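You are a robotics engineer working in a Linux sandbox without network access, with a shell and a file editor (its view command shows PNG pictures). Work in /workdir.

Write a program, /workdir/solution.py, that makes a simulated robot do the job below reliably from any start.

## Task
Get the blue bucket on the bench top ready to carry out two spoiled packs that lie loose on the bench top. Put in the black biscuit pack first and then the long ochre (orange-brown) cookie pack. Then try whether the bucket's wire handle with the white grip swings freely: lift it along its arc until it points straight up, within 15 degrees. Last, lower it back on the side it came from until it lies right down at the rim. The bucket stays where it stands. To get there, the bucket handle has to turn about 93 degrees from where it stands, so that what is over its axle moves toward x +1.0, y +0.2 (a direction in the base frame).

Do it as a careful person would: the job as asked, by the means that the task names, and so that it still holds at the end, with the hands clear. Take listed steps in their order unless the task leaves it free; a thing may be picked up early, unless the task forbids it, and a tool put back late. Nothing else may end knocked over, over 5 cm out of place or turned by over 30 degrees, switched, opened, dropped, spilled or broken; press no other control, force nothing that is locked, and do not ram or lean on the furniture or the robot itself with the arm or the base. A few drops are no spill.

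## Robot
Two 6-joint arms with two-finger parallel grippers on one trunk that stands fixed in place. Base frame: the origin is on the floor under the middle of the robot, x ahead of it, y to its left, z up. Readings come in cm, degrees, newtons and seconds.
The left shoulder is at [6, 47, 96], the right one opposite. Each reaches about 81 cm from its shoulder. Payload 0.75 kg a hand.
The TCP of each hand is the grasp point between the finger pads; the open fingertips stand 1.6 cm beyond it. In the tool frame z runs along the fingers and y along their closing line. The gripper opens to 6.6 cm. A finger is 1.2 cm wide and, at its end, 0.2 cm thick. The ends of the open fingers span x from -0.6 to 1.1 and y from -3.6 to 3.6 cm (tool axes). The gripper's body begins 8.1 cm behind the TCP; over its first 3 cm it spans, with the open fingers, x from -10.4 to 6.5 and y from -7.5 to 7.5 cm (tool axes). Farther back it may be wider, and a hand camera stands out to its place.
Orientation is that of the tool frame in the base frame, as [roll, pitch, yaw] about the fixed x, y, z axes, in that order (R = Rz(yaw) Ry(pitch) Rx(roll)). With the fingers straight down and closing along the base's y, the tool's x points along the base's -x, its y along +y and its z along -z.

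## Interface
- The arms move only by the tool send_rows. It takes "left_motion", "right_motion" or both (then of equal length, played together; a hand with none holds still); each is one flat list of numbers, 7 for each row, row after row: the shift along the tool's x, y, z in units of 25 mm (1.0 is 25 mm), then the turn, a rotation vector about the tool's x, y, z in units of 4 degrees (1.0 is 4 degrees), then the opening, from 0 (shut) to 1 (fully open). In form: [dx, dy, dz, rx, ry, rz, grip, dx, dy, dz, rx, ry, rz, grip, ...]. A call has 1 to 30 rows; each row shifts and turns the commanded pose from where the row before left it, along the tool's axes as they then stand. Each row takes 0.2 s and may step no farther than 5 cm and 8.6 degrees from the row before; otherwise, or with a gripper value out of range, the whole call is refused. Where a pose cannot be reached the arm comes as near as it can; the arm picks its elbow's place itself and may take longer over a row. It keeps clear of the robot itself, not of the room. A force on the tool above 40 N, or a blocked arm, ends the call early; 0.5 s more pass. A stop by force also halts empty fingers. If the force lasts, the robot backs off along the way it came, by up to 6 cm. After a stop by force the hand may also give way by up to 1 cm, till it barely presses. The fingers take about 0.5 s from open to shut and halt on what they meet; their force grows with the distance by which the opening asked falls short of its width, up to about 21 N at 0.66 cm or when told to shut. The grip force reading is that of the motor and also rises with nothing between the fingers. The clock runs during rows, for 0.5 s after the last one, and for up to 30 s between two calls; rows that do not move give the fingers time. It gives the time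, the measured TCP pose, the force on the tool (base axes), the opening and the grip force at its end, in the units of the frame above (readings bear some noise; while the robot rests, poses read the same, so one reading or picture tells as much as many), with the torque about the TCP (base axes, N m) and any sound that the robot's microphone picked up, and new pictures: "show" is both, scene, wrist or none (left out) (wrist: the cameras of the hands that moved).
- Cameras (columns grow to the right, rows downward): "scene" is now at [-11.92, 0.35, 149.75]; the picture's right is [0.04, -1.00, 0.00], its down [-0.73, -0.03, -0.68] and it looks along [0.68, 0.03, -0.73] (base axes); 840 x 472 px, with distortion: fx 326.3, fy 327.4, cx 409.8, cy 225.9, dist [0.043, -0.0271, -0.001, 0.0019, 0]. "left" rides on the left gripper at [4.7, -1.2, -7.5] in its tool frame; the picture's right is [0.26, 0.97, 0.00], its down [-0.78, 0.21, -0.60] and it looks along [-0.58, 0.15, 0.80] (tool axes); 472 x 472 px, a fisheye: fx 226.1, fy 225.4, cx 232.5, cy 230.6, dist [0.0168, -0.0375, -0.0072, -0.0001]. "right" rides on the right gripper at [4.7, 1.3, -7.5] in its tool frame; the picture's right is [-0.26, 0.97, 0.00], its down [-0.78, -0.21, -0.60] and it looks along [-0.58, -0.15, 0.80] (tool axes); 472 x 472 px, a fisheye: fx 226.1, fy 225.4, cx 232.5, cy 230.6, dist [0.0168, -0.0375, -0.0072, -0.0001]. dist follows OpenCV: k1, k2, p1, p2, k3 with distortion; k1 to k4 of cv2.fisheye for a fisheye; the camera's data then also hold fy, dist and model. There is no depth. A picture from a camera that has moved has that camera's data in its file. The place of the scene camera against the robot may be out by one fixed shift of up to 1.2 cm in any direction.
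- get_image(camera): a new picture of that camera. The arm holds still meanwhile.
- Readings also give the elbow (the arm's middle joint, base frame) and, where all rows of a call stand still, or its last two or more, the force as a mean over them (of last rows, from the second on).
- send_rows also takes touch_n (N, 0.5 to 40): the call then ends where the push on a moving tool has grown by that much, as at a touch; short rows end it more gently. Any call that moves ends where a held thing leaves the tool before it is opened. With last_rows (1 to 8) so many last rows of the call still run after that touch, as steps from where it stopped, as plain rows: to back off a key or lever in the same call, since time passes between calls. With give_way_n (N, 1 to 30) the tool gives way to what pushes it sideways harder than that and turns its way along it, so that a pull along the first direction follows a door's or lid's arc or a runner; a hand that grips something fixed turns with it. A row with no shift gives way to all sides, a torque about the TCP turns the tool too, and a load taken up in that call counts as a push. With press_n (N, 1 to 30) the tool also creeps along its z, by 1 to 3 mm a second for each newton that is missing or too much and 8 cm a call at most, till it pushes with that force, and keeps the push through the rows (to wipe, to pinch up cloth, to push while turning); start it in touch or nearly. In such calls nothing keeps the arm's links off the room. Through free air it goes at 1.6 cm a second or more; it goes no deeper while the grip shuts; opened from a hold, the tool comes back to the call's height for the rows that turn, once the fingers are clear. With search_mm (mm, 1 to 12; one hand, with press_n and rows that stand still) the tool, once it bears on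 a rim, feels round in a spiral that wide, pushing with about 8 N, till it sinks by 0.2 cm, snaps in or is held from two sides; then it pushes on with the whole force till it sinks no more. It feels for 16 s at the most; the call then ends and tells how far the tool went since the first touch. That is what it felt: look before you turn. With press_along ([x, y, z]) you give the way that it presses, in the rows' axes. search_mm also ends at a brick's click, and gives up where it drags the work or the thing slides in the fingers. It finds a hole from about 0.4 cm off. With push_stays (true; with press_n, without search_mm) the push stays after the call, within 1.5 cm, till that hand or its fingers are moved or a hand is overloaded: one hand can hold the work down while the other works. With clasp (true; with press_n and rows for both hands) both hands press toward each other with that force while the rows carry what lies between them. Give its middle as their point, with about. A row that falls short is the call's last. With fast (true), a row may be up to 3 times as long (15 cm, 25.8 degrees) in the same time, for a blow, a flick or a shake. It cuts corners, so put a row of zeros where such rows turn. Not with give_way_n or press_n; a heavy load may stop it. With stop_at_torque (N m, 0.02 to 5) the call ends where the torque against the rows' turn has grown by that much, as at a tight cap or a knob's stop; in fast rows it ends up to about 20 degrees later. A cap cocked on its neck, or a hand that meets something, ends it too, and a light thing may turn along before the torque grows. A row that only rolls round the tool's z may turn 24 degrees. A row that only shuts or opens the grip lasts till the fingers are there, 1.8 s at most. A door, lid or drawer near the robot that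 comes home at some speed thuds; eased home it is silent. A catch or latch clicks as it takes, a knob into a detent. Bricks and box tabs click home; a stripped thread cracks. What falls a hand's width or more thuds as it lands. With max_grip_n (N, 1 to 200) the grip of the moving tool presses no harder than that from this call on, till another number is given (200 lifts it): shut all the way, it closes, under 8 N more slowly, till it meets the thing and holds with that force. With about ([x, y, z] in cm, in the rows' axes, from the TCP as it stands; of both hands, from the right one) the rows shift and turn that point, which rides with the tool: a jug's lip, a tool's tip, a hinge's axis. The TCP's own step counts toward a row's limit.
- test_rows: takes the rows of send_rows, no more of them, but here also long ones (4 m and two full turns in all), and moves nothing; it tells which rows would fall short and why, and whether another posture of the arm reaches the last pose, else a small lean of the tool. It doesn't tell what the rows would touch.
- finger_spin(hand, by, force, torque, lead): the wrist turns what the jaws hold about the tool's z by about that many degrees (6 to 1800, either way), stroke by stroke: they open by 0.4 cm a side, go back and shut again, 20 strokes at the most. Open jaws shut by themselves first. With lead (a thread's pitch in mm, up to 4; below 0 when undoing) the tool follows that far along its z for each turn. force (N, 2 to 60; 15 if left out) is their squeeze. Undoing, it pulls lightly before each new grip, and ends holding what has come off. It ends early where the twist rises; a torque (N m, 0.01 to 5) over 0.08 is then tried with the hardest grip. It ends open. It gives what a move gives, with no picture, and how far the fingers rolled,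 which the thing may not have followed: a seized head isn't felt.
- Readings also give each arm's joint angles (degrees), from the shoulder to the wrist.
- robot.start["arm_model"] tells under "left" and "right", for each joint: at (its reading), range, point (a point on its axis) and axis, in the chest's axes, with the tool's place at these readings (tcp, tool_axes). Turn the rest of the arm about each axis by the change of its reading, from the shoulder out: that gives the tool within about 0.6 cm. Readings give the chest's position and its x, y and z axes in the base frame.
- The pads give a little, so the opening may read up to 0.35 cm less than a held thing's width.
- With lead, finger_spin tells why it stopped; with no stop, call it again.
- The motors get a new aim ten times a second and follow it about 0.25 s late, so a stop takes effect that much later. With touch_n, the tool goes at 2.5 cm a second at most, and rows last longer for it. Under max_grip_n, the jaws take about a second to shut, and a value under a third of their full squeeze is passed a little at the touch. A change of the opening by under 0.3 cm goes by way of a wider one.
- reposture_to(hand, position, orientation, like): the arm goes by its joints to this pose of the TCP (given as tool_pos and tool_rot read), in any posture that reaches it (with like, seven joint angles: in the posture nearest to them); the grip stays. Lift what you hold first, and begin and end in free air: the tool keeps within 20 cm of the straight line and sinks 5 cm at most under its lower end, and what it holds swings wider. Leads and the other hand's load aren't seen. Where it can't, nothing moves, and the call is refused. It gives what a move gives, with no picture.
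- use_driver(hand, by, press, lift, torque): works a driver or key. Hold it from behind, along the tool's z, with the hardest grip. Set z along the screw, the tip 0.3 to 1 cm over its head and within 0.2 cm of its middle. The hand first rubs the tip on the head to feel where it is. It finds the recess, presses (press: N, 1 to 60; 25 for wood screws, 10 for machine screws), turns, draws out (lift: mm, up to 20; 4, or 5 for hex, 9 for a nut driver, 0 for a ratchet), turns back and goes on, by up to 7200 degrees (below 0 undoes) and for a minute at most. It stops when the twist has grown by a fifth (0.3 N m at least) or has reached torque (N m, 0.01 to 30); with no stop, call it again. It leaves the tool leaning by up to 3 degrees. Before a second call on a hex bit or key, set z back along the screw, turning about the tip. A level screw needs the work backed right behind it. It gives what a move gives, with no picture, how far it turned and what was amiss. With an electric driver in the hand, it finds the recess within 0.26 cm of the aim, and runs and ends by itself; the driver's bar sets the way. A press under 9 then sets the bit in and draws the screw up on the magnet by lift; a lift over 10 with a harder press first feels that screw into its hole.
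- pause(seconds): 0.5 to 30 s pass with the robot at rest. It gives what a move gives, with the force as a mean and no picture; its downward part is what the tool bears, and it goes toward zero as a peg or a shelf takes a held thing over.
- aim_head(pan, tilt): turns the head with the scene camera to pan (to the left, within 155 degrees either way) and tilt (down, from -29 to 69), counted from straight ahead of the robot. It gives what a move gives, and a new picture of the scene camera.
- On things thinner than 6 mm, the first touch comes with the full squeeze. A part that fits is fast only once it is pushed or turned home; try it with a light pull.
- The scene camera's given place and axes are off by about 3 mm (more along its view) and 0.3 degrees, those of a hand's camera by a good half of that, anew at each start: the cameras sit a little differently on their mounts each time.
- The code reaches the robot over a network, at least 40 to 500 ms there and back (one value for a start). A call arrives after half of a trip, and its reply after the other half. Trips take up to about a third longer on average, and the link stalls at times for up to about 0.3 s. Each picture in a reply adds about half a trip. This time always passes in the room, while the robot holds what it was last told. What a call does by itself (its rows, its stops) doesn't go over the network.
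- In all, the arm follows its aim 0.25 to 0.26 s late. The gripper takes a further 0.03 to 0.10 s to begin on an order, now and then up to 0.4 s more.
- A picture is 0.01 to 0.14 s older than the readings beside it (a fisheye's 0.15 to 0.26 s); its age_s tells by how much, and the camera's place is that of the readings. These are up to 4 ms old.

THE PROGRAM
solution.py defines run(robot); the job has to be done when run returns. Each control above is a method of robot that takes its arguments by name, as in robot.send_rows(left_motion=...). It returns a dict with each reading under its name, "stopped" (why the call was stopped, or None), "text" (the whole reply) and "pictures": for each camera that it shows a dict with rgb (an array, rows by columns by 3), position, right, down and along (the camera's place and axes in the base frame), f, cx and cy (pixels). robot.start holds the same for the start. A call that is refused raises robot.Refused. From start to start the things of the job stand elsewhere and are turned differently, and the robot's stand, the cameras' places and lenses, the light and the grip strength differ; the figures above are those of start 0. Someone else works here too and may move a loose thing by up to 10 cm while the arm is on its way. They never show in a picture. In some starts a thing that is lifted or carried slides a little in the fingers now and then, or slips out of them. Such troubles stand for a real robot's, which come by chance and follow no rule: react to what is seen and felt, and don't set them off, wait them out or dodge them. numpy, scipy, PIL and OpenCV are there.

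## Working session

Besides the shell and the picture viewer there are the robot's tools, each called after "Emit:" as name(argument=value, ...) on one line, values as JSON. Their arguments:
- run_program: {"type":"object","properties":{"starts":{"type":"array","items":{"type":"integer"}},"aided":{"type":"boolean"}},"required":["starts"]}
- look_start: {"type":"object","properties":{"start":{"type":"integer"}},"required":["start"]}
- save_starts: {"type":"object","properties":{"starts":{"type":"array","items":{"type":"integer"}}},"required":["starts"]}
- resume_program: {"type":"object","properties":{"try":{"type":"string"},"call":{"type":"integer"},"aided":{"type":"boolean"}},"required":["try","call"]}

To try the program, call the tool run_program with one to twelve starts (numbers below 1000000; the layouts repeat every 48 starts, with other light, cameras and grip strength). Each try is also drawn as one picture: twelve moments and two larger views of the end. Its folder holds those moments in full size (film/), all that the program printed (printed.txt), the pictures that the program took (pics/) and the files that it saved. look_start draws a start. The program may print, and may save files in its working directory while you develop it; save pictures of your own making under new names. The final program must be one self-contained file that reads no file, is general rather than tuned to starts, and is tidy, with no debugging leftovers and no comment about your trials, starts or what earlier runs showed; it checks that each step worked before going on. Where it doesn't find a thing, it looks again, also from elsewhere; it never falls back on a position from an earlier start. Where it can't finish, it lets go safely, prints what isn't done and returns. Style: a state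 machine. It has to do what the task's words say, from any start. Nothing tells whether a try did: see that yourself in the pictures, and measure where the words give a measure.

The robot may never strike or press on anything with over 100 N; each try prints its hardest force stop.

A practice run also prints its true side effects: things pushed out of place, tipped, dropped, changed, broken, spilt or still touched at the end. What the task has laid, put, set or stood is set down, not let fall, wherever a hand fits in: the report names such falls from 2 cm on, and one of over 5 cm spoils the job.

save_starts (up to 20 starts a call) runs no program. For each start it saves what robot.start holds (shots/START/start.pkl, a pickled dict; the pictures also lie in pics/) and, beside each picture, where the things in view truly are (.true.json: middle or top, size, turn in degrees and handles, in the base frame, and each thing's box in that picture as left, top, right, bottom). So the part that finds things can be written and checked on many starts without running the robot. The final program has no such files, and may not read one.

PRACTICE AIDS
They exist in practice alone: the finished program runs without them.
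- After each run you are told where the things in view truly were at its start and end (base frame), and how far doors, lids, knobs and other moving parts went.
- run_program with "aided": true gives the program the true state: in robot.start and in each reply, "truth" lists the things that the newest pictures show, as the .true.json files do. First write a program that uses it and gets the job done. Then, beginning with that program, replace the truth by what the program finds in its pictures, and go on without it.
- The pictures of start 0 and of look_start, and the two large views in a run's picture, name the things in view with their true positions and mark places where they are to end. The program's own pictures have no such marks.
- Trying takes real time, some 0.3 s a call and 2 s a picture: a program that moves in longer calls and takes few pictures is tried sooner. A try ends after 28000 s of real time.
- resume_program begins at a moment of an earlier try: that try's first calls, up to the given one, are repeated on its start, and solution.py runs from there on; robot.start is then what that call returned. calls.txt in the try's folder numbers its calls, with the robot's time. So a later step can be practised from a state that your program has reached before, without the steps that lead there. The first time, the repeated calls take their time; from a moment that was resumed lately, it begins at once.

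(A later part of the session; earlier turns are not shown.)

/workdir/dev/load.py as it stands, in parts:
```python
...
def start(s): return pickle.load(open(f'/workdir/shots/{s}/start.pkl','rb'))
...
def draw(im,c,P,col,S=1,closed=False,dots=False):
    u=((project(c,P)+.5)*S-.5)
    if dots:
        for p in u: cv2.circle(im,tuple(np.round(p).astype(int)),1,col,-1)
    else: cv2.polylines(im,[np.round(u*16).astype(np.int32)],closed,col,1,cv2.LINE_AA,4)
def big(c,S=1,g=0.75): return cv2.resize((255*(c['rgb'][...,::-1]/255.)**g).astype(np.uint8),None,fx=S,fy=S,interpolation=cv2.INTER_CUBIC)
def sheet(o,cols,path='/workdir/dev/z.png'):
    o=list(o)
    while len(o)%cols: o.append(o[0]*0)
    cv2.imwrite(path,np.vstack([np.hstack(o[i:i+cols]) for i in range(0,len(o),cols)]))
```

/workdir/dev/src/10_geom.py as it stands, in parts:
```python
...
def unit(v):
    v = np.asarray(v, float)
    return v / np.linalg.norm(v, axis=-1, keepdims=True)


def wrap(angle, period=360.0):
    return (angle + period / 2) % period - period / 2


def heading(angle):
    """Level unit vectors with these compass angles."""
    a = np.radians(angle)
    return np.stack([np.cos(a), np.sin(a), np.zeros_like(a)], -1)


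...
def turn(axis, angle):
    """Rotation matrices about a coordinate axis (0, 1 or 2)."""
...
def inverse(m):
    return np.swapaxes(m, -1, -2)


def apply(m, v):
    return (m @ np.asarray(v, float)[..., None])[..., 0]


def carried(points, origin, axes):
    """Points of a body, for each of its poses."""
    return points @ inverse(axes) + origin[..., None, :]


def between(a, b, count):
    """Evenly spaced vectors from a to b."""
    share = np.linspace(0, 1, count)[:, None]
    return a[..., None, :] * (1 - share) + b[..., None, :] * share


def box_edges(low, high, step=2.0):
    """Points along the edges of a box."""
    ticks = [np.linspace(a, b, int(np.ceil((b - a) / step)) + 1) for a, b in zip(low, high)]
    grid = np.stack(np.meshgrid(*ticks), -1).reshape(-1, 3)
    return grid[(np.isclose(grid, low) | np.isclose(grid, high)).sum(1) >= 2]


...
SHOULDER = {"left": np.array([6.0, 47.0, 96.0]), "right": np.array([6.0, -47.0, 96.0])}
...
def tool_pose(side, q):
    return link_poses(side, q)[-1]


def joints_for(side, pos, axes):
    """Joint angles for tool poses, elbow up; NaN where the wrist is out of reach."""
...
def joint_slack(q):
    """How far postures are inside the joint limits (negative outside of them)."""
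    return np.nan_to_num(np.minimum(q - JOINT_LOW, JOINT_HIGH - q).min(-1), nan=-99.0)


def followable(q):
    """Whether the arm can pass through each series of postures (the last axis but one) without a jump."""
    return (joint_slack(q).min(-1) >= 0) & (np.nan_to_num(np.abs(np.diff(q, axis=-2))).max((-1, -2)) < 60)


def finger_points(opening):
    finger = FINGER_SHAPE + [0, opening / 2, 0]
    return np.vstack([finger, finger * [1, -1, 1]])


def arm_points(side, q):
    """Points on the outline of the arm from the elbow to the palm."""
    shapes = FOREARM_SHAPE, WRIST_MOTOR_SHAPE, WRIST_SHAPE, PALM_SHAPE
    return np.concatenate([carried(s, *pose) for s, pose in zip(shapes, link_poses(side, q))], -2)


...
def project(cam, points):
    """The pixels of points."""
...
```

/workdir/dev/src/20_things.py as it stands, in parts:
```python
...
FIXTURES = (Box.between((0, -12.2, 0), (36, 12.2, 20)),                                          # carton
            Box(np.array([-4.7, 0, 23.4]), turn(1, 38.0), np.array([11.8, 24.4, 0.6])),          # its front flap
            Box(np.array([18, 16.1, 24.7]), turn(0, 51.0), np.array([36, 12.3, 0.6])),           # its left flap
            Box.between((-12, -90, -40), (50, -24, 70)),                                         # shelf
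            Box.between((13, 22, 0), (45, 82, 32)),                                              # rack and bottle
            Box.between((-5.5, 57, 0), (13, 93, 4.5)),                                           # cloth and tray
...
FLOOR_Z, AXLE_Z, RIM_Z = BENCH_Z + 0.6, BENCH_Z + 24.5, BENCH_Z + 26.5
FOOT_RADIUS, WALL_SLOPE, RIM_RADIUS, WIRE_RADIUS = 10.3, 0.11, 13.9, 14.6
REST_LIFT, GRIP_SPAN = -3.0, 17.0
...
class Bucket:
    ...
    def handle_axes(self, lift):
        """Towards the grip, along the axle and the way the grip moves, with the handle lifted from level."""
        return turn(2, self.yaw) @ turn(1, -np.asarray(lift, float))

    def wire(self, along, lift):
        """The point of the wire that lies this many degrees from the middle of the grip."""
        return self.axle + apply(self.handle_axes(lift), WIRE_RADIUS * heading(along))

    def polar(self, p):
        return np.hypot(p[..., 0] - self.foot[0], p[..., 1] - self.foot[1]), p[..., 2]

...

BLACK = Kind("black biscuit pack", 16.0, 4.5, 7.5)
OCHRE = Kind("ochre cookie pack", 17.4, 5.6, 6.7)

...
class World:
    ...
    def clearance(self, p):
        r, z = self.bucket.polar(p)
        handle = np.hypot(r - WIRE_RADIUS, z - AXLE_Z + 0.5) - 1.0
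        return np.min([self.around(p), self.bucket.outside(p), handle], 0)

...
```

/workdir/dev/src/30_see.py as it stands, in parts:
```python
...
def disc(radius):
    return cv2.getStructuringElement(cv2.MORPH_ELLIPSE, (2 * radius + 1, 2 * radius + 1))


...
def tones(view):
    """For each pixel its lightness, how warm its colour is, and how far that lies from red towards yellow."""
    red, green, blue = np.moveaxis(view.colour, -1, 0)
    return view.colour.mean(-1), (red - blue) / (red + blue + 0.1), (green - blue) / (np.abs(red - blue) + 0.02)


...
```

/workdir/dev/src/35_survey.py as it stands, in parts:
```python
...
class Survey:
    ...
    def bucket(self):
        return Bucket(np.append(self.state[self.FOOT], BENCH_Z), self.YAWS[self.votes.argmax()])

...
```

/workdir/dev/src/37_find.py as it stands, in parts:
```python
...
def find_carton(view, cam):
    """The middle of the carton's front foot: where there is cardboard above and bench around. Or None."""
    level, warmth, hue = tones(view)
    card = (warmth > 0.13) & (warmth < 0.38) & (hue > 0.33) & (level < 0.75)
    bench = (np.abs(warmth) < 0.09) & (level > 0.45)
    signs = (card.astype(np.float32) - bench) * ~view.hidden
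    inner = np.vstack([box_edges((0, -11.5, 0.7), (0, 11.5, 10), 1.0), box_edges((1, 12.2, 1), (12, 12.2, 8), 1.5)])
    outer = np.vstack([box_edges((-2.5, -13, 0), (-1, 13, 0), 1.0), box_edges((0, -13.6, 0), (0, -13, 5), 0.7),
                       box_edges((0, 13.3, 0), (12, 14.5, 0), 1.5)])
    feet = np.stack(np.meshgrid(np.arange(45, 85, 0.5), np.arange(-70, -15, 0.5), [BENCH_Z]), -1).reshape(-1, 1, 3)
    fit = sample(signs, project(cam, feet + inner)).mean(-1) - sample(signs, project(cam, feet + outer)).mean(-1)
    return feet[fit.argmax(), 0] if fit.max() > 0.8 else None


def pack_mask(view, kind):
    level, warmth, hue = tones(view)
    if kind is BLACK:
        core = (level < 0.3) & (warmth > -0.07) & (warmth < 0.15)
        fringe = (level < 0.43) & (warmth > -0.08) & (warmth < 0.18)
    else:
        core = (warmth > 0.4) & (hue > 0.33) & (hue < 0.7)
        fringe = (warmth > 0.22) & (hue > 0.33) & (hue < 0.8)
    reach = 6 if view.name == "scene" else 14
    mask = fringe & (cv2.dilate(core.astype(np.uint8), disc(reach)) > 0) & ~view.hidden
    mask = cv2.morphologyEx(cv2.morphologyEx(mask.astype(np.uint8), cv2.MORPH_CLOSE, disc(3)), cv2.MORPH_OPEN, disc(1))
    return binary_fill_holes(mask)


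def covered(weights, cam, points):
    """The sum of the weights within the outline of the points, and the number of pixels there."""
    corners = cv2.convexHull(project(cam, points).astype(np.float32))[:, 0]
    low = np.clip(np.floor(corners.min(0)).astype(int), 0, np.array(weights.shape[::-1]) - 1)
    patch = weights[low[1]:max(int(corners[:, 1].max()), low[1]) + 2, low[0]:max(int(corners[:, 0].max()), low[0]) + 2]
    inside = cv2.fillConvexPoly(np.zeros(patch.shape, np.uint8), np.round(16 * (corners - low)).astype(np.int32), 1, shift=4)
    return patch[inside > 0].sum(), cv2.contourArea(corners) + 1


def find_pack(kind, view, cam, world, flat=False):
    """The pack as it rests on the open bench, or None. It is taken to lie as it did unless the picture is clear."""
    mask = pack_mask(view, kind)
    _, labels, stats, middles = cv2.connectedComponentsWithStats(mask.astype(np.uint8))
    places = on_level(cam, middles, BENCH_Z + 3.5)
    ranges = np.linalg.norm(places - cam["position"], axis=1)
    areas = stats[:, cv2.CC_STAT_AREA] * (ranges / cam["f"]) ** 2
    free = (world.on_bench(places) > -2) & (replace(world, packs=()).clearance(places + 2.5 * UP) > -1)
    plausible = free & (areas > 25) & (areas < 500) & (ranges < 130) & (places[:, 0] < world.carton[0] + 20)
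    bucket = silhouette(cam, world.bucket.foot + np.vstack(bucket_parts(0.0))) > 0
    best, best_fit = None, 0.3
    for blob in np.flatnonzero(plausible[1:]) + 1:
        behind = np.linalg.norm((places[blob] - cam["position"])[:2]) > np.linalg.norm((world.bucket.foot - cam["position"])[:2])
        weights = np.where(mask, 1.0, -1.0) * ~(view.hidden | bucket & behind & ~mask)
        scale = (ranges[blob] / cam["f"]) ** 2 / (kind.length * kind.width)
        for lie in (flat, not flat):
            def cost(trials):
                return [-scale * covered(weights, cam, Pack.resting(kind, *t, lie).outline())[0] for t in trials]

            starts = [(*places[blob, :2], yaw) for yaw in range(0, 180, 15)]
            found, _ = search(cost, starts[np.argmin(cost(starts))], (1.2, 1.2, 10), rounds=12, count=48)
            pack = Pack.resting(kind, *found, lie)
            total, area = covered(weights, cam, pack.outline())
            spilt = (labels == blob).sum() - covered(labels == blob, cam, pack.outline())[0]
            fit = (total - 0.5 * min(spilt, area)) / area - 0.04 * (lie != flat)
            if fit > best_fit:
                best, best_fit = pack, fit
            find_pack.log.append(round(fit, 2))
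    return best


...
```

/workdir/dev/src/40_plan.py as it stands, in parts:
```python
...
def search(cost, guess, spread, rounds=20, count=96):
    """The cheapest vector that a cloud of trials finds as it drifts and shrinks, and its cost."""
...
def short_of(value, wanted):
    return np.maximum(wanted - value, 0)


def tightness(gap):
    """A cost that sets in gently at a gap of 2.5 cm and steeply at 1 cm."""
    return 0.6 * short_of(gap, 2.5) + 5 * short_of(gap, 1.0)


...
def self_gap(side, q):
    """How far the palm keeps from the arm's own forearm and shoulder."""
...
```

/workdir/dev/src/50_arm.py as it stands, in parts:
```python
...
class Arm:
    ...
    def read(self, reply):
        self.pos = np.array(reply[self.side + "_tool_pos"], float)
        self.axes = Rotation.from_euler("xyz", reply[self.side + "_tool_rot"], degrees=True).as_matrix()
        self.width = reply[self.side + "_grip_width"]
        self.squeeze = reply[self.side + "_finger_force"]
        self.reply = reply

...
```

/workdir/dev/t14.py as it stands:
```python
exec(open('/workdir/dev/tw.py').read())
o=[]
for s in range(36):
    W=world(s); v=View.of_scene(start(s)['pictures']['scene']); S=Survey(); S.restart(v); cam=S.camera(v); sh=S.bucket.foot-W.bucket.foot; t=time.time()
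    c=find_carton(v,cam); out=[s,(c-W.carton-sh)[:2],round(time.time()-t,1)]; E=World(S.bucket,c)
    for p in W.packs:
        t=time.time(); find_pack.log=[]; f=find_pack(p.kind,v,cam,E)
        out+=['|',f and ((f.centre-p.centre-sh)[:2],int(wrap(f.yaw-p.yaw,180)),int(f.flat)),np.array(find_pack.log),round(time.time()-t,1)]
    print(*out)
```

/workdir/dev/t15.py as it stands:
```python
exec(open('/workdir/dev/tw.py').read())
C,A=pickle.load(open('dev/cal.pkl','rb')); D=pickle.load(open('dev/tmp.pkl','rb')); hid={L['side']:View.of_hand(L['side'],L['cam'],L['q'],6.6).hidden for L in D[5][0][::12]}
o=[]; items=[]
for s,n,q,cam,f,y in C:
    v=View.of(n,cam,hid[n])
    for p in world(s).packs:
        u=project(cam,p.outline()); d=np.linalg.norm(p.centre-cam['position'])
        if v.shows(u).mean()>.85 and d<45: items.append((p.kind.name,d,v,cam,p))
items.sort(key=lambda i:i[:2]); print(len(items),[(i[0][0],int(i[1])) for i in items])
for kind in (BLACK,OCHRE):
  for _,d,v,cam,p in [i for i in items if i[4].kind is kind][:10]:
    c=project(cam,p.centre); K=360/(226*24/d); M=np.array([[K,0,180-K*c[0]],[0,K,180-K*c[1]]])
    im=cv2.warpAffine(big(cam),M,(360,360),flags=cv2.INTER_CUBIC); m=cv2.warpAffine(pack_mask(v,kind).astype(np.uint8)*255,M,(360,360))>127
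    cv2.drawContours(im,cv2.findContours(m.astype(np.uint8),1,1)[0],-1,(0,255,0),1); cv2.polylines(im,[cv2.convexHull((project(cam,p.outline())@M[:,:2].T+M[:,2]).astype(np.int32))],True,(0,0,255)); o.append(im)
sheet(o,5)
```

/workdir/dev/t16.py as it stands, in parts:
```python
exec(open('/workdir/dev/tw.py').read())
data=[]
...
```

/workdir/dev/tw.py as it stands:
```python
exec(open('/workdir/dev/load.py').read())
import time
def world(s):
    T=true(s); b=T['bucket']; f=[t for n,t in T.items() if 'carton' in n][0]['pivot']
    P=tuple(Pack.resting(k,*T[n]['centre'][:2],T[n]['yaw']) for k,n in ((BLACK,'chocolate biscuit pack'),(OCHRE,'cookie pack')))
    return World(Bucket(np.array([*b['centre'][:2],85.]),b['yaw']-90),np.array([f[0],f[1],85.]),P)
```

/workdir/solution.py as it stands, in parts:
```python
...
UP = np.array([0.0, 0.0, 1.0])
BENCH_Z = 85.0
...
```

```bash
cd /workdir; python3 - <<'E'
p='/workdir/dev/src/20_things.py'; s=open(p).read()
s=s.replace('16.0, 4.5, 7.5)','15.6, 4.0, 7.6)').replace('17.4, 5.6, 6.7)','17.0, 4.5, 6.7)')
open(p,'w').write(s)
p='/workdir/dev/src/37_find.py'; s=open(p).read()
s=s.replace("np.arange(45, 85, 0.5), np.arange(-70, -15, 0.5)","np.arange(45, 85, 0.8), np.arange(-70, -15, 0.8)")
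i=s.index('def pack_mask'); j=s.index('def covered')
s=s[:i]+'''def pack_masks(view, kind):
    """The pixels that show the pack's colour, and those that may show its sheen or its shadow."""
    level, warmth, hue = tones(view)
    if kind is BLACK:
        grey = (warmth > -0.08) & (warmth < 0.18)
        core, likely, doubtful = grey & (level < 0.29) & (warmth < 0.14), grey & (level < 0.37), grey & (level < 0.47)
    else:
        orange = (hue > 0.33) & (hue < 0.8)
        core, likely, doubtful = (orange & (warmth > least) for least in (0.4, 0.22, 0.12))
    near = (cv2.dilate(core.astype(np.uint8), disc(6 if view.name == "scene" else 14)) > 0) & ~view.hidden
    mask = cv2.morphologyEx((likely & near).astype(np.uint8), cv2.MORPH_CLOSE, disc(3))
    return binary_fill_holes(cv2.morphologyEx(mask, cv2.MORPH_OPEN, disc(1))), doubtful & near


'''+s[j:]
s=s.replace("mask = pack_mask(view, kind)","mask, doubtful = pack_masks(view, kind)")
s=s.replace("(ranges < 130) & (places[:, 0] < world.carton[0] + 20)","(places[:, 0] < world.carton[0] + 20) & (places[:, 1] < 68)")
s=s.replace("np.where(mask, 1.0, -1.0) * ~(view.hidden | bucket & behind & ~mask)","np.where(mask, 1.0, (doubtful | view.hidden | bucket & behind) - 1.0)")
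s=s.replace("0.04 * (lie != flat)","0.1 * (lie != flat)")
open(p,'w').write(s)
E
python3 dev/t14.py; cat > dev/t17.py <<'E'
exec(open('/workdir/dev/t15.py').read().split("for kind in (BLACK")[0])
for _,d,v,cam,p in items:
    W=[world(s) for s in (11,20,5) if np.allclose(world(s).packs[p.kind is OCHRE].centre,p.centre)][0]; find_pack.log=[]
    t=time.time(); f=find_pack(p.kind,v,cam,W); print(p.kind.name,int(d),f and ((f.centre-p.centre)@p.axes,int(wrap(f.yaw-p.yaw,180)),f.flat),np.array(find_pack.log),round(time.time()-t,1))
E
python3 dev/t17.py
```

```text
0 [-0.25 -0.06] 0.2 | (array([0.38, 0.07]), 1, 0) [0.78 0.  ] 0.6 | (array([0.61, 0.42]), 0, 0) [0.93 0.77] 0.6
1 [-0.15 -0.45] 0.2 | (array([0.34, 0.01]), -1, 0) [0.75 0.65] 0.6 | (array([0.82, 0.02]), 0, 0) [0.91 0.78] 0.6
2 [0.14 0.06] 0.6 | (array([-0.15,  0.24]), 0, 0) [-0.01 -0.17  0.96  0.82] 1.1 | (array([ 0.  , -0.87]), 0, 0) [0.58 0.09] 0.6
3 [-0.46 -0.09] 1.0 | (array([ 0.42, -0.32]), -4, 0) [ 0.6  -0.02] 0.5 | (array([0.09, 0.63]), 1, 0) [0.83 0.26] 0.4
4 [0.48 0.04] 0.2 | (array([0.83, 0.69]), 8, 0) [ 0.32 -0.09] 0.4 | (array([-0.89, -0.31]), 0, 0) [0.92 0.63] 0.4
5 [-0.55 -0.12] 0.2 | (array([0.37, 0.15]), 2, 0) [ 0.67 -0.02] 0.5 | (array([-0.34,  1.15]), 12, 0) [0.7  0.44] 0.5
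6 [-0.31 -0.12] 0.1 | (array([ 0.09, -0.22]), -6, 0) [0.76 0.14] 0.3 | (array([-0.34, -0.91]), 0, 0) [0.75 0.47] 0.4
7 [ 0.14 -0.15] 0.2 | (array([ 0.3 , -0.55]), -4, 0) [-0.29 -0.69  0.82  0.31] 0.7 | (array([-0.33,  0.28]), 0, 0) [0.73 0.17] 0.3
8 [ 0.78 -0.37] 0.2 | (array([0.04, 0.  ]), 1, 0) [-0.02 -0.45  0.95  0.79] 0.7 | (array([-1.02, -0.44]), 0, 0) [0.94 0.65] 0.3
9 [ 0.28 -0.37] 0.2 | (array([-0.08,  0.31]), 0, 0) [0.23 0.01 0.96 0.82] 0.8 | (array([ 0.51, -0.37]), -3, 0) [0.89 0.79] 0.4
10 [ 0.36 -0.77] 0.1 | (array([ 3.24, -2.06]), -13, 1) [ 0.01 -0.16  0.58  0.62] 0.6 | (array([ 0.25, -0.77]), -1, 0) [0.87 0.27] 0.5
11 [-0.79  0.38] 1.2 | (array([-0.53,  0.25]), -5, 0) [-0.03 -0.22  0.84  0.49] 0.6 | (array([-0.73, -0.03]), 0, 0) [0.77 0.42] 0.3
12 [-0.02 -0.34] 0.2 | (array([-0.06,  0.17]), 0, 0) [0.95 0.73] 0.6 | (array([ 0.6 , -0.71]), -2, 0) [0.85 0.34] 0.4
13 [-0.34 -0.05] 0.1 | (array([0.05, 0.29]), 0, 0) [ 0.08 -0.09  0.06 -0.1   0.72  0.36] 1.1 | (array([0.45, 0.61]), 0, 0) [0.87 0.81] 0.3
14 [ 0.26 -0.33] 0.1 | (array([0.67, 0.45]), 3, 0) [0.7  0.23] 0.4 | (array([-0.65, -0.86]), 0, 0) [0.92 0.85] 0.4
15 [ 0.49 -0.42] 0.1 | (array([ 0.63, -0.04]), 5, 0) [-0.29 -0.62  0.58  0.05] 0.7 | (array([-0.67, -0.03]), -1, 0) [0.75 0.44] 0.3
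16 [0.14 0.22] 0.2 | (array([0.53, 0.2 ]), 3, 0) [0.73 0.01] 0.5 | (array([-0.55, -0.56]), 0, 0) [0.93 0.73] 0.4
17 [ 0.44 -0.18] 0.2 | (array([-0.06,  0.05]), 0, 0) [-0.04 -0.15  0.95  0.84] 0.6 | (array([-0.6 ,  0.39]), -1, 0) [0.53 0.12] 0.3
18 [ 0.62 -0.09] 0.2 | (array([ 1.26, -0.03]), 5, 0) [0.63 0.1 ] 0.5 | (array([-0.13, -0.85]), -1, 0) [0.7  0.15] 0.4
19 [-0.55 -0.  ] 0.2 | (array([0.  , 0.03]), -5, 0) [0.83 0.49] 0.5 | (array([ 0.79, -0.11]), -3, 0) [0.89 0.81] 0.5
20 [0.33 0.08] 0.2 | (array([0.24, 0.37]), 3, 0) [0.75 0.28] 0.5 | (array([0.61, 0.31]), -1, 0) [0.93 0.81] 0.3
21 [ 0.72 -0.13] 0.2 | (array([0.16, 0.13]), -1, 0) [ 0.1  -0.02  0.08 -0.18  0.84  0.05] 1.0 | (array([-0.65, -0.87]), 1, 0) [0.94 0.71] 0.4
22 [-0.16  0.49] 0.2 | (array([0.67, 0.25]), 3, 0) [-0.23 -0.62  0.65  0.04] 0.8 | (array([0.5 , 0.86]), 3, 0) [0.9  0.79] 0.3
23 [ 0.67 -0.57] 0.1 | (array([ 0.54, -0.15]), -2, 0) [0.84 0.12] 0.3 | (array([0.55, 0.33]), 0, 0) [0.96 0.78] 0.3
24 [0.27 0.18] 0.1 | (array([-0.07,  0.38]), 0, 0) [0.97 0.83] 0.3 | (array([-0.92, -0.43]), -1, 0) [0.94 0.86] 0.3
25 [ 0.27 -0.59] 0.1 | (array([0.76, 0.19]), 4, 0) [ 0.6   0.01 -0.03 -0.16] 0.6 | (array([ 0.27, -0.02]), -2, 0) [0.92 0.82] 0.3
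26 [-0.53 -0.13] 0.1 | (array([0.41, 0.02]), -4, 0) [0.83 0.1 ] 0.3 | (array([0.14, 0.6 ]), 5, 0) [0.9  0.79] 0.3
27 [ 0.   -1.36] 0.2 | (array([ 0.36, -0.29]), -2, 0) [0.78 0.25] 0.4 | (array([-0.43,  0.36]), 1, 0) [0.78 0.22] 0.4
28 [ 0.71 -0.39] 0.2 | (array([0.67, 0.25]), 1, 0) [0.88 0.04] 0.5 | (array([ 0.21, -0.39]), -5, 0) [0.94 0.69] 0.5
29 [0.12 0.21] 0.4 | (array([ 0.15, -0.32]), -4, 0) [-0.11 -0.54  0.76  0.07] 0.7 | (array([ 0.05, -0.61]), 0, 0) [0.62 0.2 ] 0.5
30 [ 0.41 -0.14] 0.2 | (array([0.83, 0.1 ]), 2, 0) [0.71 0.03] 0.5 | (array([ 0.69, -0.24]), 1, 0) [0.91 0.77] 0.4
31 [0.29 0.12] 0.2 | (array([0.21, 0.13]), 0, 0) [0.73 0.4 ] 0.4 | (array([-0.81, -0.41]), 0, 0) [0.95 0.7 ] 0.4
32 [-0.03  0.16] 0.1 | (array([0.24, 0.1 ]), 0, 0) [0.82 0.69] 0.3 | (array([ 0.71, -0.36]), -4, 0) [0.89 0.43] 0.3
33 [ 0.   -0.85] 0.1 | (array([0.1 , 0.04]), 0, 0) [ 0.7   0.65 -0.06 -0.15] 0.6 | (array([-0.42,  0.08]), 0, 0) [0.58 0.15] 0.3
34 [ 0.4  -0.88] 0.2 | (array([0.62, 0.21]), 4, 0) [0.55 0.05] 0.4 | (array([0.66, 0.23]), -1, 0) [0.91 0.84] 0.4
35 [0.13 0.27] 0.1 | (array([0.23, 0.28]), -1, 0) [ 0.1  -0.15  0.89  0.06] 0.7 | (array([-0.17,  0.4 ]), 0, 0) [0.87 0.81] 0.4
13 [('b', 29), ('b', 29), ('b', 34), ('b', 37), ('b', 43), ('o', 19), ('o', 20), ('o', 21), ('o', 24), ('o', 27), ('o', 28), ('o', 28), ('o', 29)]
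black biscuit pack 29 (array([-0.41, -0.24,  0.  ]), 1, np.False_) [0.69 0.24] 0.4
black biscuit pack 29 (array([ 0.25, -0.35,  0.  ]), 1, np.False_) [0.51 0.1 ] 0.4
black biscuit pack 34 (array([-0.47,  0.07,  0.  ]), -8, np.False_) [0.83 0.5 ] 0.3
black biscuit pack 37 (array([-0.03, -0.24,  0.  ]), -5, np.False_) [0.75 0.24] 0.3
black biscuit pack 43 (array([ 0.3 , -0.28,  0.  ]), -2, np.False_) [0.76 0.11 0.26 0.2 ] 0.6
ochre cookie pack 19 (array([0.06, 1.16, 0.  ]), 0, np.False_) [0.65 0.55] 0.6
ochre cookie pack 20 (array([-0.02,  1.12,  0.  ]), -1, np.False_) [0.84 0.75] 0.5
ochre cookie pack 21 (array([0.19, 0.79, 0.  ]), 0, np.False_) [0.66 0.52] 0.3
ochre cookie pack 24 (array([0.33, 0.56, 0.  ]), 0, np.False_) [0.5  0.17] 0.4
ochre cookie pack 27 (array([0.33, 0.58, 0.  ]), 0, np.False_) [0.64 0.43] 0.3
ochre cookie pack 28 (array([-0.52,  0.97,  0.  ]), 0, np.False_) [0.48 0.14] 0.3
ochre cookie pack 28 (array([-0.19,  0.74,  0.  ]), 1, np.False_) [0.86 0.83] 0.3
ochre cookie pack 29 (array([0.54, 0.54, 0.  ]), 1, np.False_) [0.54 0.1 ] 0.3
```

```bash
cd /workdir
python3 - <<'E'
import pickle
d=pickle.load(open('/workdir/shots/0/start.pkl','rb'))
m=d['arm_model']['right']; print(m.keys() if isinstance(m,dict) else m)
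for j in (m['joints'] if 'joints' in m else []): print(j)
E
cat > dev/src/45_handle.py <<'E'


# ---------------------------------------------------------------- planning the handle's swing

TOP_LIFT = 85.0


@dataclass(frozen=True)
class Catch:
    """How the half-open fingers straddle the handle: its radius there, their opening, and how deep they reach.

    They come in level, as near to the rim as lets them pass it, and reach deeper once they are over it.
    """
    radius: float
    opening: float
    tips: float
    depth: float


AT_GRIP, AT_WIRE = Catch(1.0, 3.8, 14.2, 2.8), Catch(0.2, 2.4, 13.95, 2.3)


@dataclass(frozen=True, eq=False)
class Swing:
    """Postures that come in to the resting handle, pass the rim with it and take it up along its arc."""
    side: str
    catch: Catch
    approach: np.ndarray
    rise: np.ndarray
    arc: np.ndarray
    bottom: np.ndarray
    shape: np.ndarray
    flip: int


def swing_postures(bucket, side, catch, flip, shape):
    """The postures of a swing. Its shape is the place along the wire, and the hand's slant at the start and the top."""
    along, first, last = shape[..., :1], shape[..., None, 1:4], shape[..., None, 4:7]
    square = np.array([[0, 0, -1], [-flip, 0, 0], [0, flip, 0]], float)

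    def slant(angles):
        return turn(2, angles[..., 0]) @ turn(1, angles[..., 1]) @ turn(0, angles[..., 2])

    def resting_on(point, axes, depth):
        return point - apply(axes, [0.3, flip * (catch.radius - catch.opening / 2), 1.6 - depth])

    level = turn(2, bucket.yaw + along) @ slant(first) @ square
    pos, out = resting_on(bucket.wire(along, REST_LIFT), level, 0.6), heading(bucket.yaw + along)
    for _ in range(2):
        pos = pos + (catch.tips - bucket.polar(carried(finger_points(catch.opening), pos, level))[0].min(-1))[..., None] * out
    play = catch.opening - 2 * catch.radius
    entry, bottom = pos - play / 2 * UP, pos - (play + 0.1) * UP
    face = bucket.wire(along, REST_LIFT)[..., 2:] - catch.radius
    over = pos + (RIM_Z + 0.2 - face) * UP

    clear = np.degrees(np.arcsin(np.clip((RIM_Z + 2.0 + catch.radius - AXLE_Z) / WIRE_RADIUS / np.cos(np.radians(along)), 0, 0.9)))
    share = np.linspace(0, 1, 9)
    lift = clear + (TOP_LIFT - clear) * share
    m = inverse(bucket.handle_axes(clear) @ turn(2, along)) @ level @ square.T
    begun = np.degrees(np.stack([np.arctan2(m[..., 1, 0], m[..., 0, 0]), -np.arcsin(m[..., 2, 0]),
                                 np.arctan2(m[..., 2, 1], m[..., 2, 2])], -1))
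    axes = bucket.handle_axes(lift) @ turn(2, along) @ slant(begun + (last - begun) * share[:, None]) @ square
    arc = resting_on(bucket.wire(along + 0 * lift, lift), axes, catch.depth)
    approach = between(entry + 6 * unit(out - level[..., 2]), entry, 4)[..., 0, :, :]
    rise = np.concatenate([between(entry, over, 7)[..., 0, 1:, :], between(over[..., 0, :], arc[..., 0, :], 5)[..., 1:, :]], -2)
    return (joints_for(side, approach, level), joints_for(side, rise, level), joints_for(side, arc, axes),
            joints_for(side, bottom, level))


def swing_gap(world, side, path):
    """The least gap round the arm during a swing, the fingers aside."""
    points = arm_points(side, path)
    gaps = (world.clearance(points).min(-1), self_gap(side, path) + 2.0, points[..., 2].min(-1) - BENCH_Z,
            joint_slack(path) * 0.5 + 1.0)
    return np.min(gaps, 0).min(-1)


def plan_swings(world):
    """Ways to swing the handle, the best first."""
    def cost(shape, side, catch, flip):
        shape = shape * ([catch is AT_WIRE] + 6 * [1])
        approach, rise, arc, _ = swing_postures(world.bucket, side, catch, flip, shape)
        path = np.concatenate([approach[:, ::3], rise[:, 5:6], arc], -2)
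        steps = np.nan_to_num(np.abs(np.diff(path, axis=-2)), nan=0).max((-1, -2))
        pos, axes = tool_pose(side, np.nan_to_num(path))
        unreached = np.isnan(path).any(-1).mean(-1)
        strain = (np.abs(shape[:, 1:]) / (45, 14, 10, 50, 35, 20)) ** 4
        place = (short_of(np.abs(shape[:, 0]), 28) + short_of(40, np.abs(shape[:, 0])) ** 2 / 300) if catch is AT_WIRE else 0
        total = strain.sum(-1) + place + 0.05 * short_of(25, steps) + 30 * unreached + 0.2 * short_of(joint_slack(path).min(-1), 0)
        whole = unreached == 0
        gap = np.full(len(shape), -3.0)
        if whole.any():
            gap[whole] = np.maximum(swing_gap(world, side, path[whole][:, ::2]), -3)
        return total + 2 * tightness(gap - 0.5)

    found = []
    for side in SHOULDER:
        for catch, along in ((AT_GRIP, 0), (AT_WIRE, 45), (AT_WIRE, -45)):
            for flip in (1, -1):
                spread = np.array([10, 35, 7, 5, 35, 20, 10])
                shape, price = search(lambda s: cost(s, side, catch, flip), [along] + 6 * [0], spread, rounds=10, count=60)
                shape = shape * ([catch is AT_WIRE] + 6 * [1])
                swing = Swing(side, catch, *swing_postures(world.bucket, side, catch, flip, shape), shape, flip)
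                path = np.vstack([swing.bottom, swing.approach, swing.rise, swing.arc])
                if followable(path) and swing_gap(world, side, path) > 1.0:
                    found.append((price + 1.5 * (catch is AT_WIRE), swing))
    plan_swings.log = [round(f[0], 1) for f in sorted(found, key=lambda f: f[0])]
    return [swing for _, swing in sorted(found, key=lambda f: f[0])]
E
cat > dev/t18.py <<'E'
exec(open('/workdir/dev/tw.py').read())
for s in map(int,sys.argv[1:]):
    W=replace(world(s),packs=()); t=time.time(); S=plan_swings(W)
    print(s,W.bucket.foot[:2],wrap(W.bucket.yaw),plan_swings.log,*([S[0].side,S[0].flip,S[0].shape.round(),S[0].approach[-1].round(),S[0].arc[-1].round()] if S else []),round(time.time()-t,1),flush=True)
E
export OMP_NUM_THREADS=1 OPENBLAS_NUM_THREADS=1; python3 dev/t18.py $(seq 0 17) > /tmp/a & python3 dev/t18.py $(seq 18 35) > /tmp/b; wait; cat /tmp/a /tmp/b | sed 's/np.float64//g'
```

```text
dict_keys(['at', 'range', 'point', 'axis', 'slides', 'tcp', 'tool_axes'])
0 [44.2  7.9] -171.0 [(0.3), (1.5), (1.6), (1.6), (1.7), (3.9), (6.8), (7.6)] left 1 [  0. -14.  -4.  -1. -33.  19.   4.] [-87.  14. 102.  90.  80. -26.] [-47.  28.  23.   2.  89.  27.] 6.9
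1 [48.2 -3. ] 85.0 [(1.6), (1.6), (2.4), (2.5), (3.2)] left 1 [42. 23. -2.  1. 14. 12.  1.] [-61.   1. 122. 130.  42. -51.] [-68.  24.  47.  41.  67. 118.] 3.4
2 [40.  -0.8] 76.0 [(0.7), (1.5), (1.6), (3.9), (4.8), (5.4), (9.4)] left -1 [-0.  4.  3.  0. 39. 25. -4.] [-17.  23.  95. -96.  86.  28.] [-54.  30.  23.   0.  78. -29.] 4.1
3 [47.  -4.2] 175.0 [(0.7), (1.5), (1.6), (1.6), (1.7), (2.4), (4.9), (7.4), (8.2), (19.9)] right -1 [-0.  9. -1.  2. 43. 22. -5.] [ 83.  21.  95. -94.  80.  23.] [ 45.  31.  22.   4.  77. -27.] 5.4
4 [56.  -5.8] 91.0 [(1.7), (2.0), (2.2), (2.5)] left 1 [44. 14.  4. -2. 26. 17. -4.] [-57.  14. 108. 141.  44. -56.] [-65.  41.  29.  53.  60. 121.] 3.7
5 [39.5  6.1] -179.0 [(0.2), (1.4), (1.5), (1.5), (1.6), (1.8), (4.3), (4.5), (4.9)] left 1 [ -0.  -4.   2.   0. -30.  16.  -1.] [-93.  17. 103.  92.  91. -30.] [-51.  26.  24.  -2.  94.  36.] 7.5
6 [48.5  0.9] 69.0 [(1.5), (1.5), (2.0), (3.6), (5.8), (7.2)] left -1 [-0. 14.  5.  3. 53. 23. -2.] [-12.  39.  69. -97.  87.  14.] [-45.  33.  24.  -6.  65. -13.] 3.6
7 [49.4 -2.4] 72.0 [(1.5), (1.8), (2.6), (4.4), (5.0), (5.1)] left -1 [38. -2. -2.  1.  5.  5. -1.] [ -26.    8.  113. -115.   52.   37.] [-60.  33.  23.  21.  84. -36.] 4.0
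8 [55.2  4.6] 99.0 [(1.6), (1.7), (2.3), (2.6), (3.3)] left 1 [42. 19. -0.  0. 13. 12.  0.] [-55.   2. 122. 128.  47. -49.] [-61.  30.  37.  42.  75. 118.] 4.4
9 [51.9 -5.7] 77.0 [(1.5), (1.8), (3.0), (4.0), (11.3)] left -1 [ 41. -17.  -1.   2.  14.  12.  -0.] [ -28.   15.  103. -110.   56.   32.] [-62.  33.  29.  28.  68. -44.] 3.4
10 [39.6 -5.2] 107.0 [(1.6), (1.7), (1.8), (2.8), (4.2), (7.2)] right -1 [41. 21. -2. -1.  7. -6.  3.] [ 89.  42.  57. -87. 100.  11.] [ 71.   2.  72. -36.  75.  46.] 5.5
11 [42.2 -3.2] 89.0 [(1.3), (1.5), (1.7), (2.2), (2.7), (6.0), (9.7)] left -1 [ 0. -1. -2.  3. 47. 30. -3.] [-21.  15. 103. -97.  72.  26.] [-58.  33.  22.  15.  69. -41.] 4.2
12 [42.4 -4.2] 22.0 [(1.5), (1.5)] left -1 [41. 16. -1. -0.  0. -2. -2.] [-20.  34.  71. -91.  81.  16.] [-47.  17.  48. -16.  76.  19.] 3.2
13 [ 54.6 -10. ] -17.0 [(8.1), (9.4)] right -1 [-79. -45.  -3.   0. -12. -29.   5.] [ 17.   0. 121. 139.  34. 124.] [ 19.  -1. 119. 133.  36.  40.] 2.5
14 [37.8 -1.5] -6.0 [(1.8), (2.0), (4.3), (5.7)] left -1 [47. 28.  3. -2.  0. -1.  3.] [-21.  44.  57. -93.  91.  13.] [-35.  16.  54. -41.  86.  50.] 4.1
15 [53.9  6.2] 24.0 [(1.9), (1.9)] left -1 [48. 29.  0. -1. -7.  9. -2.] [ -7.  31.  78. -96.  72.  21.] [-23.  27.  37. -37.  92.  37.] 2.1
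16 [49.8  1.7] -104.0 [(1.6), (1.7), (2.0), (3.0), (6.1)] left 1 [-44. -24.   2.  -0. -14.  -6.  -1.] [-80.  52.  42.  92.  87.  -3.] [-64.  13.  64.  43.  62. -49.] 4.3
17 [41.4 -0.9] 95.0 [(0.9), (1.5), (1.9), (2.1), (2.6), (3.5), (8.3)] left -1 [ -0. -14.   1.   1.  43.  27.  -5.] [-18.  15. 105. -95.  82.  30.] [-59.  32.  23.  19.  77. -46.] 5.4
18 [53.7  9.8] -92.0 [(1.7), (1.9), (2.0), (5.6)] left 1 [-45. -24.   3.  -1. -11.  -9.   1.] [-73.  52.  42.  93.  92.  -3.] [-57.  11.  66.  42.  66. -54.] 3.3
19 [48.6  1.6] 87.0 [(1.3), (1.5), (1.6), (3.1), (3.9), (6.7), (12.1)] left -1 [-0. -5.  0.  2. 49. 27. -1.] [-12.  29.  82. -92.  87.  19.] [-49.  33.  24.   8.  67. -33.] 4.0
20 [47.4 -2. ] 178.0 [(1.1), (1.5), (1.5), (1.6), (1.6), (1.9), (5.4), (11.7)] right -1 [ 0. 13.  4. -0. 47. 26. -1.] [  82.   20.   99. -103.   75.   32.] [ 46.  32.  24.   4.  70. -31.] 6.4
21 [ 54.1 -15. ] -27.0 [(8.4)] right -1 [-79. -47.  -3.   3.  27. -21.   1.] [ 18.  -9. 132. 162.  32. 102.] [ 18. -10. 106.  30.  37. 131.] 2.2
22 [56.2  6.7] 111.0 [(1.6), (2.1), (2.4), (2.4), (2.5), (4.9)] left 1 [41. 10.  0. -1. 21. 14.  1.] [-58.   3. 121. 123.  51. -44.] [-62.  39.  25.  56.  81. 111.] 4.6
23 [39.6  7.7] -81.0 [(1.6), (1.8), (2.0), (2.3), (2.8), (6.8)] right -1 [-41. -19.   1.  -1. -19.  10.  -4.] [  72.    0.  125. -134.   47.   55.] [  80.   27.   44.  -50.   73. -109.] 4.9
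24 [47.5 -1. ] 26.0 [(1.5), (1.6), (18.7)] left -1 [40.  8. -1. -1.  6.  3.  2.] [-15.  46.  51. -89.  91.   8.] [-38.  18.  50. -26.  73.  22.] 3.6
25 [48.  -5.3] -180.0 [(0.7), (1.5), (1.5), (1.6), (1.7), (3.2), (6.5), (7.8), (15.8)] right -1 [ 0. 11. -2. -1. 42. 23. -4.] [ 80.  12. 107. -99.  71.  31.] [ 42.  31.  22.   9.  77. -34.] 5.8
26 [52.   2.9] -76.0 [(1.5), (1.8), (3.6), (4.5)] right 1 [-40.   9.   1.   1.  -7.  11.   4.] [ 26.  12. 110. 118.  55. -42.] [ 58.  31.  29. -19.  74.  35.] 4.6
27 [35.2  3.1] -88.0 [(0.7), (1.5), (1.8), (2.3), (2.9), (3.7)] right 1 [  0. -16.  -4.   2. -37.  28.  -5.] [ 30.  -4. 127. 113.  52. -41.] [ 64.  30.  24. -13.  80.  55.] 6.0
28 [34.8  8.7] 80.0 [(0.0), (1.5), (1.7), (3.0), (6.3), (7.1), (7.8), (9.8)] left -1 [ 0.  6.  2.  1. 19. 12. -1.] [ -5.   5. 120. -92.  90.  34.] [-53.  24.  22.   1. 108. -40.] 6.1
29 [49.5  1.7] 22.0 [(1.7), (1.7)] left 1 [45. 26.  1. -3. -5.  5. -5.] [ -13.   31.   79.  -97.   75. -156.] [ -31.   21.   44.  -31.   85. -144.] 3.5
30 [45.5  9. ] 6.0 [(2.3), (2.3), (11.1)] left 1 [51. 35.  1. -2.  7. -3. -0.] [  -5.   27.   85.  -94.   84. -156.] [ -16.    4.   80.  -54.   75. -111.] 3.1
31 [51.1  8.6] 10.0 [(2.6), (2.6)] left -1 [ 54.  37.  -3.  -1. -15.  -3.   1.] [ -5.  29.  78. -91.  74.  18.] [-20.  20.  48. -33.  91.  49.] 2.8
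32 [36.7  6.5] 25.0 [(1.5), (1.5), (2.4), (3.2), (11.4), (18.9)] left -1 [38.  7. -0.  1. -4. -2.  1.] [-10.  25.  89. -86.  99.  22.] [-44.  -3.  71. -13.  80.  16.] 4.9
33 [42.1 -5.9] 177.0 [(0.3), (1.5), (1.5), (1.6), (1.7), (1.8), (4.3), (5.4), (24.2)] right -1 [ 0.  5.  0. -3. 36. 15.  0.] [ 90.  18. 100. -91.  88.  31.] [ 47.  28.  23.   7.  89. -35.] 7.3
34 [ 51.9 -11.1] -3.0 [(4.4), (4.5)] left 1 [ 63.  45.   7.  -2.   4. -11. -10.] [ -28.   43.   61. -110.   52. -154.] [ -32.   37.   39.  -54.   63. -113.] 3.3
35 [51.  -4.7] 78.0 [(1.5), (1.7), (3.0), (4.1), (4.2)] left -1 [ 38. -10.  -3.  -2.  13.  13.   0.] [ -29.   11.  108. -112.   50.   37.] [-61.  35.  23.  23.  73. -42.] 4.7
```

```bash
cd /workdir; python3 - <<'E'
exec(open('/workdir/dev/tw.py').read())
for s in (13,21,34,31,30,14): W=world(s); print(s,W.bucket.foot,W.bucket.yaw,W.carton)
d=start(0)['arm_model']['right']; print(d['range'],d['at'])
o=[]
for s in (13,21,34):
    c=start(s)['pictures']['scene']; W=world(s); im=big(c,2)
    for b in FIXTURES[:3]: draw(im,c,W.carton+b.centre+box_edges(-b.size/2,b.size/2,1)@b.axes.T,(0,255,0),2,dots=True)
    u=project(c,W.bucket.axle)*2; x,y=int(u[0])-200,max(int(u[1])-250,0); o.append(im[y:y+560,x:x+620])
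sheet(o,3)
E
```

```text
13 [ 54.6 -10.   85. ] -17.0 [ 63.7 -47.   85. ]
21 [ 54.1 -15.   85. ] -27.0 [ 58.7 -52.   85. ]
34 [ 51.9 -11.1  85. ] -3.0 [ 58.7 -42.   85. ]
31 [51.1  8.6 85. ] 10.0 [ 58.7 -32.   85. ]
30 [45.5  9.  85. ] 6.0 [ 58.7 -32.   85. ]
14 [37.8 -1.5 85. ] -6.0 [ 58.7 -37.   85. ]
[[-175.0, 175.0], [-104.0, 70.0], [0.0, 0.0], [2.0, 178.0], [-175.0, 175.0], [-105.0, 126.0], [-175.0, 175.0]] [0.07, -19.22, 0.0, 90.69, -0.09, 108.85, -0.16]
```

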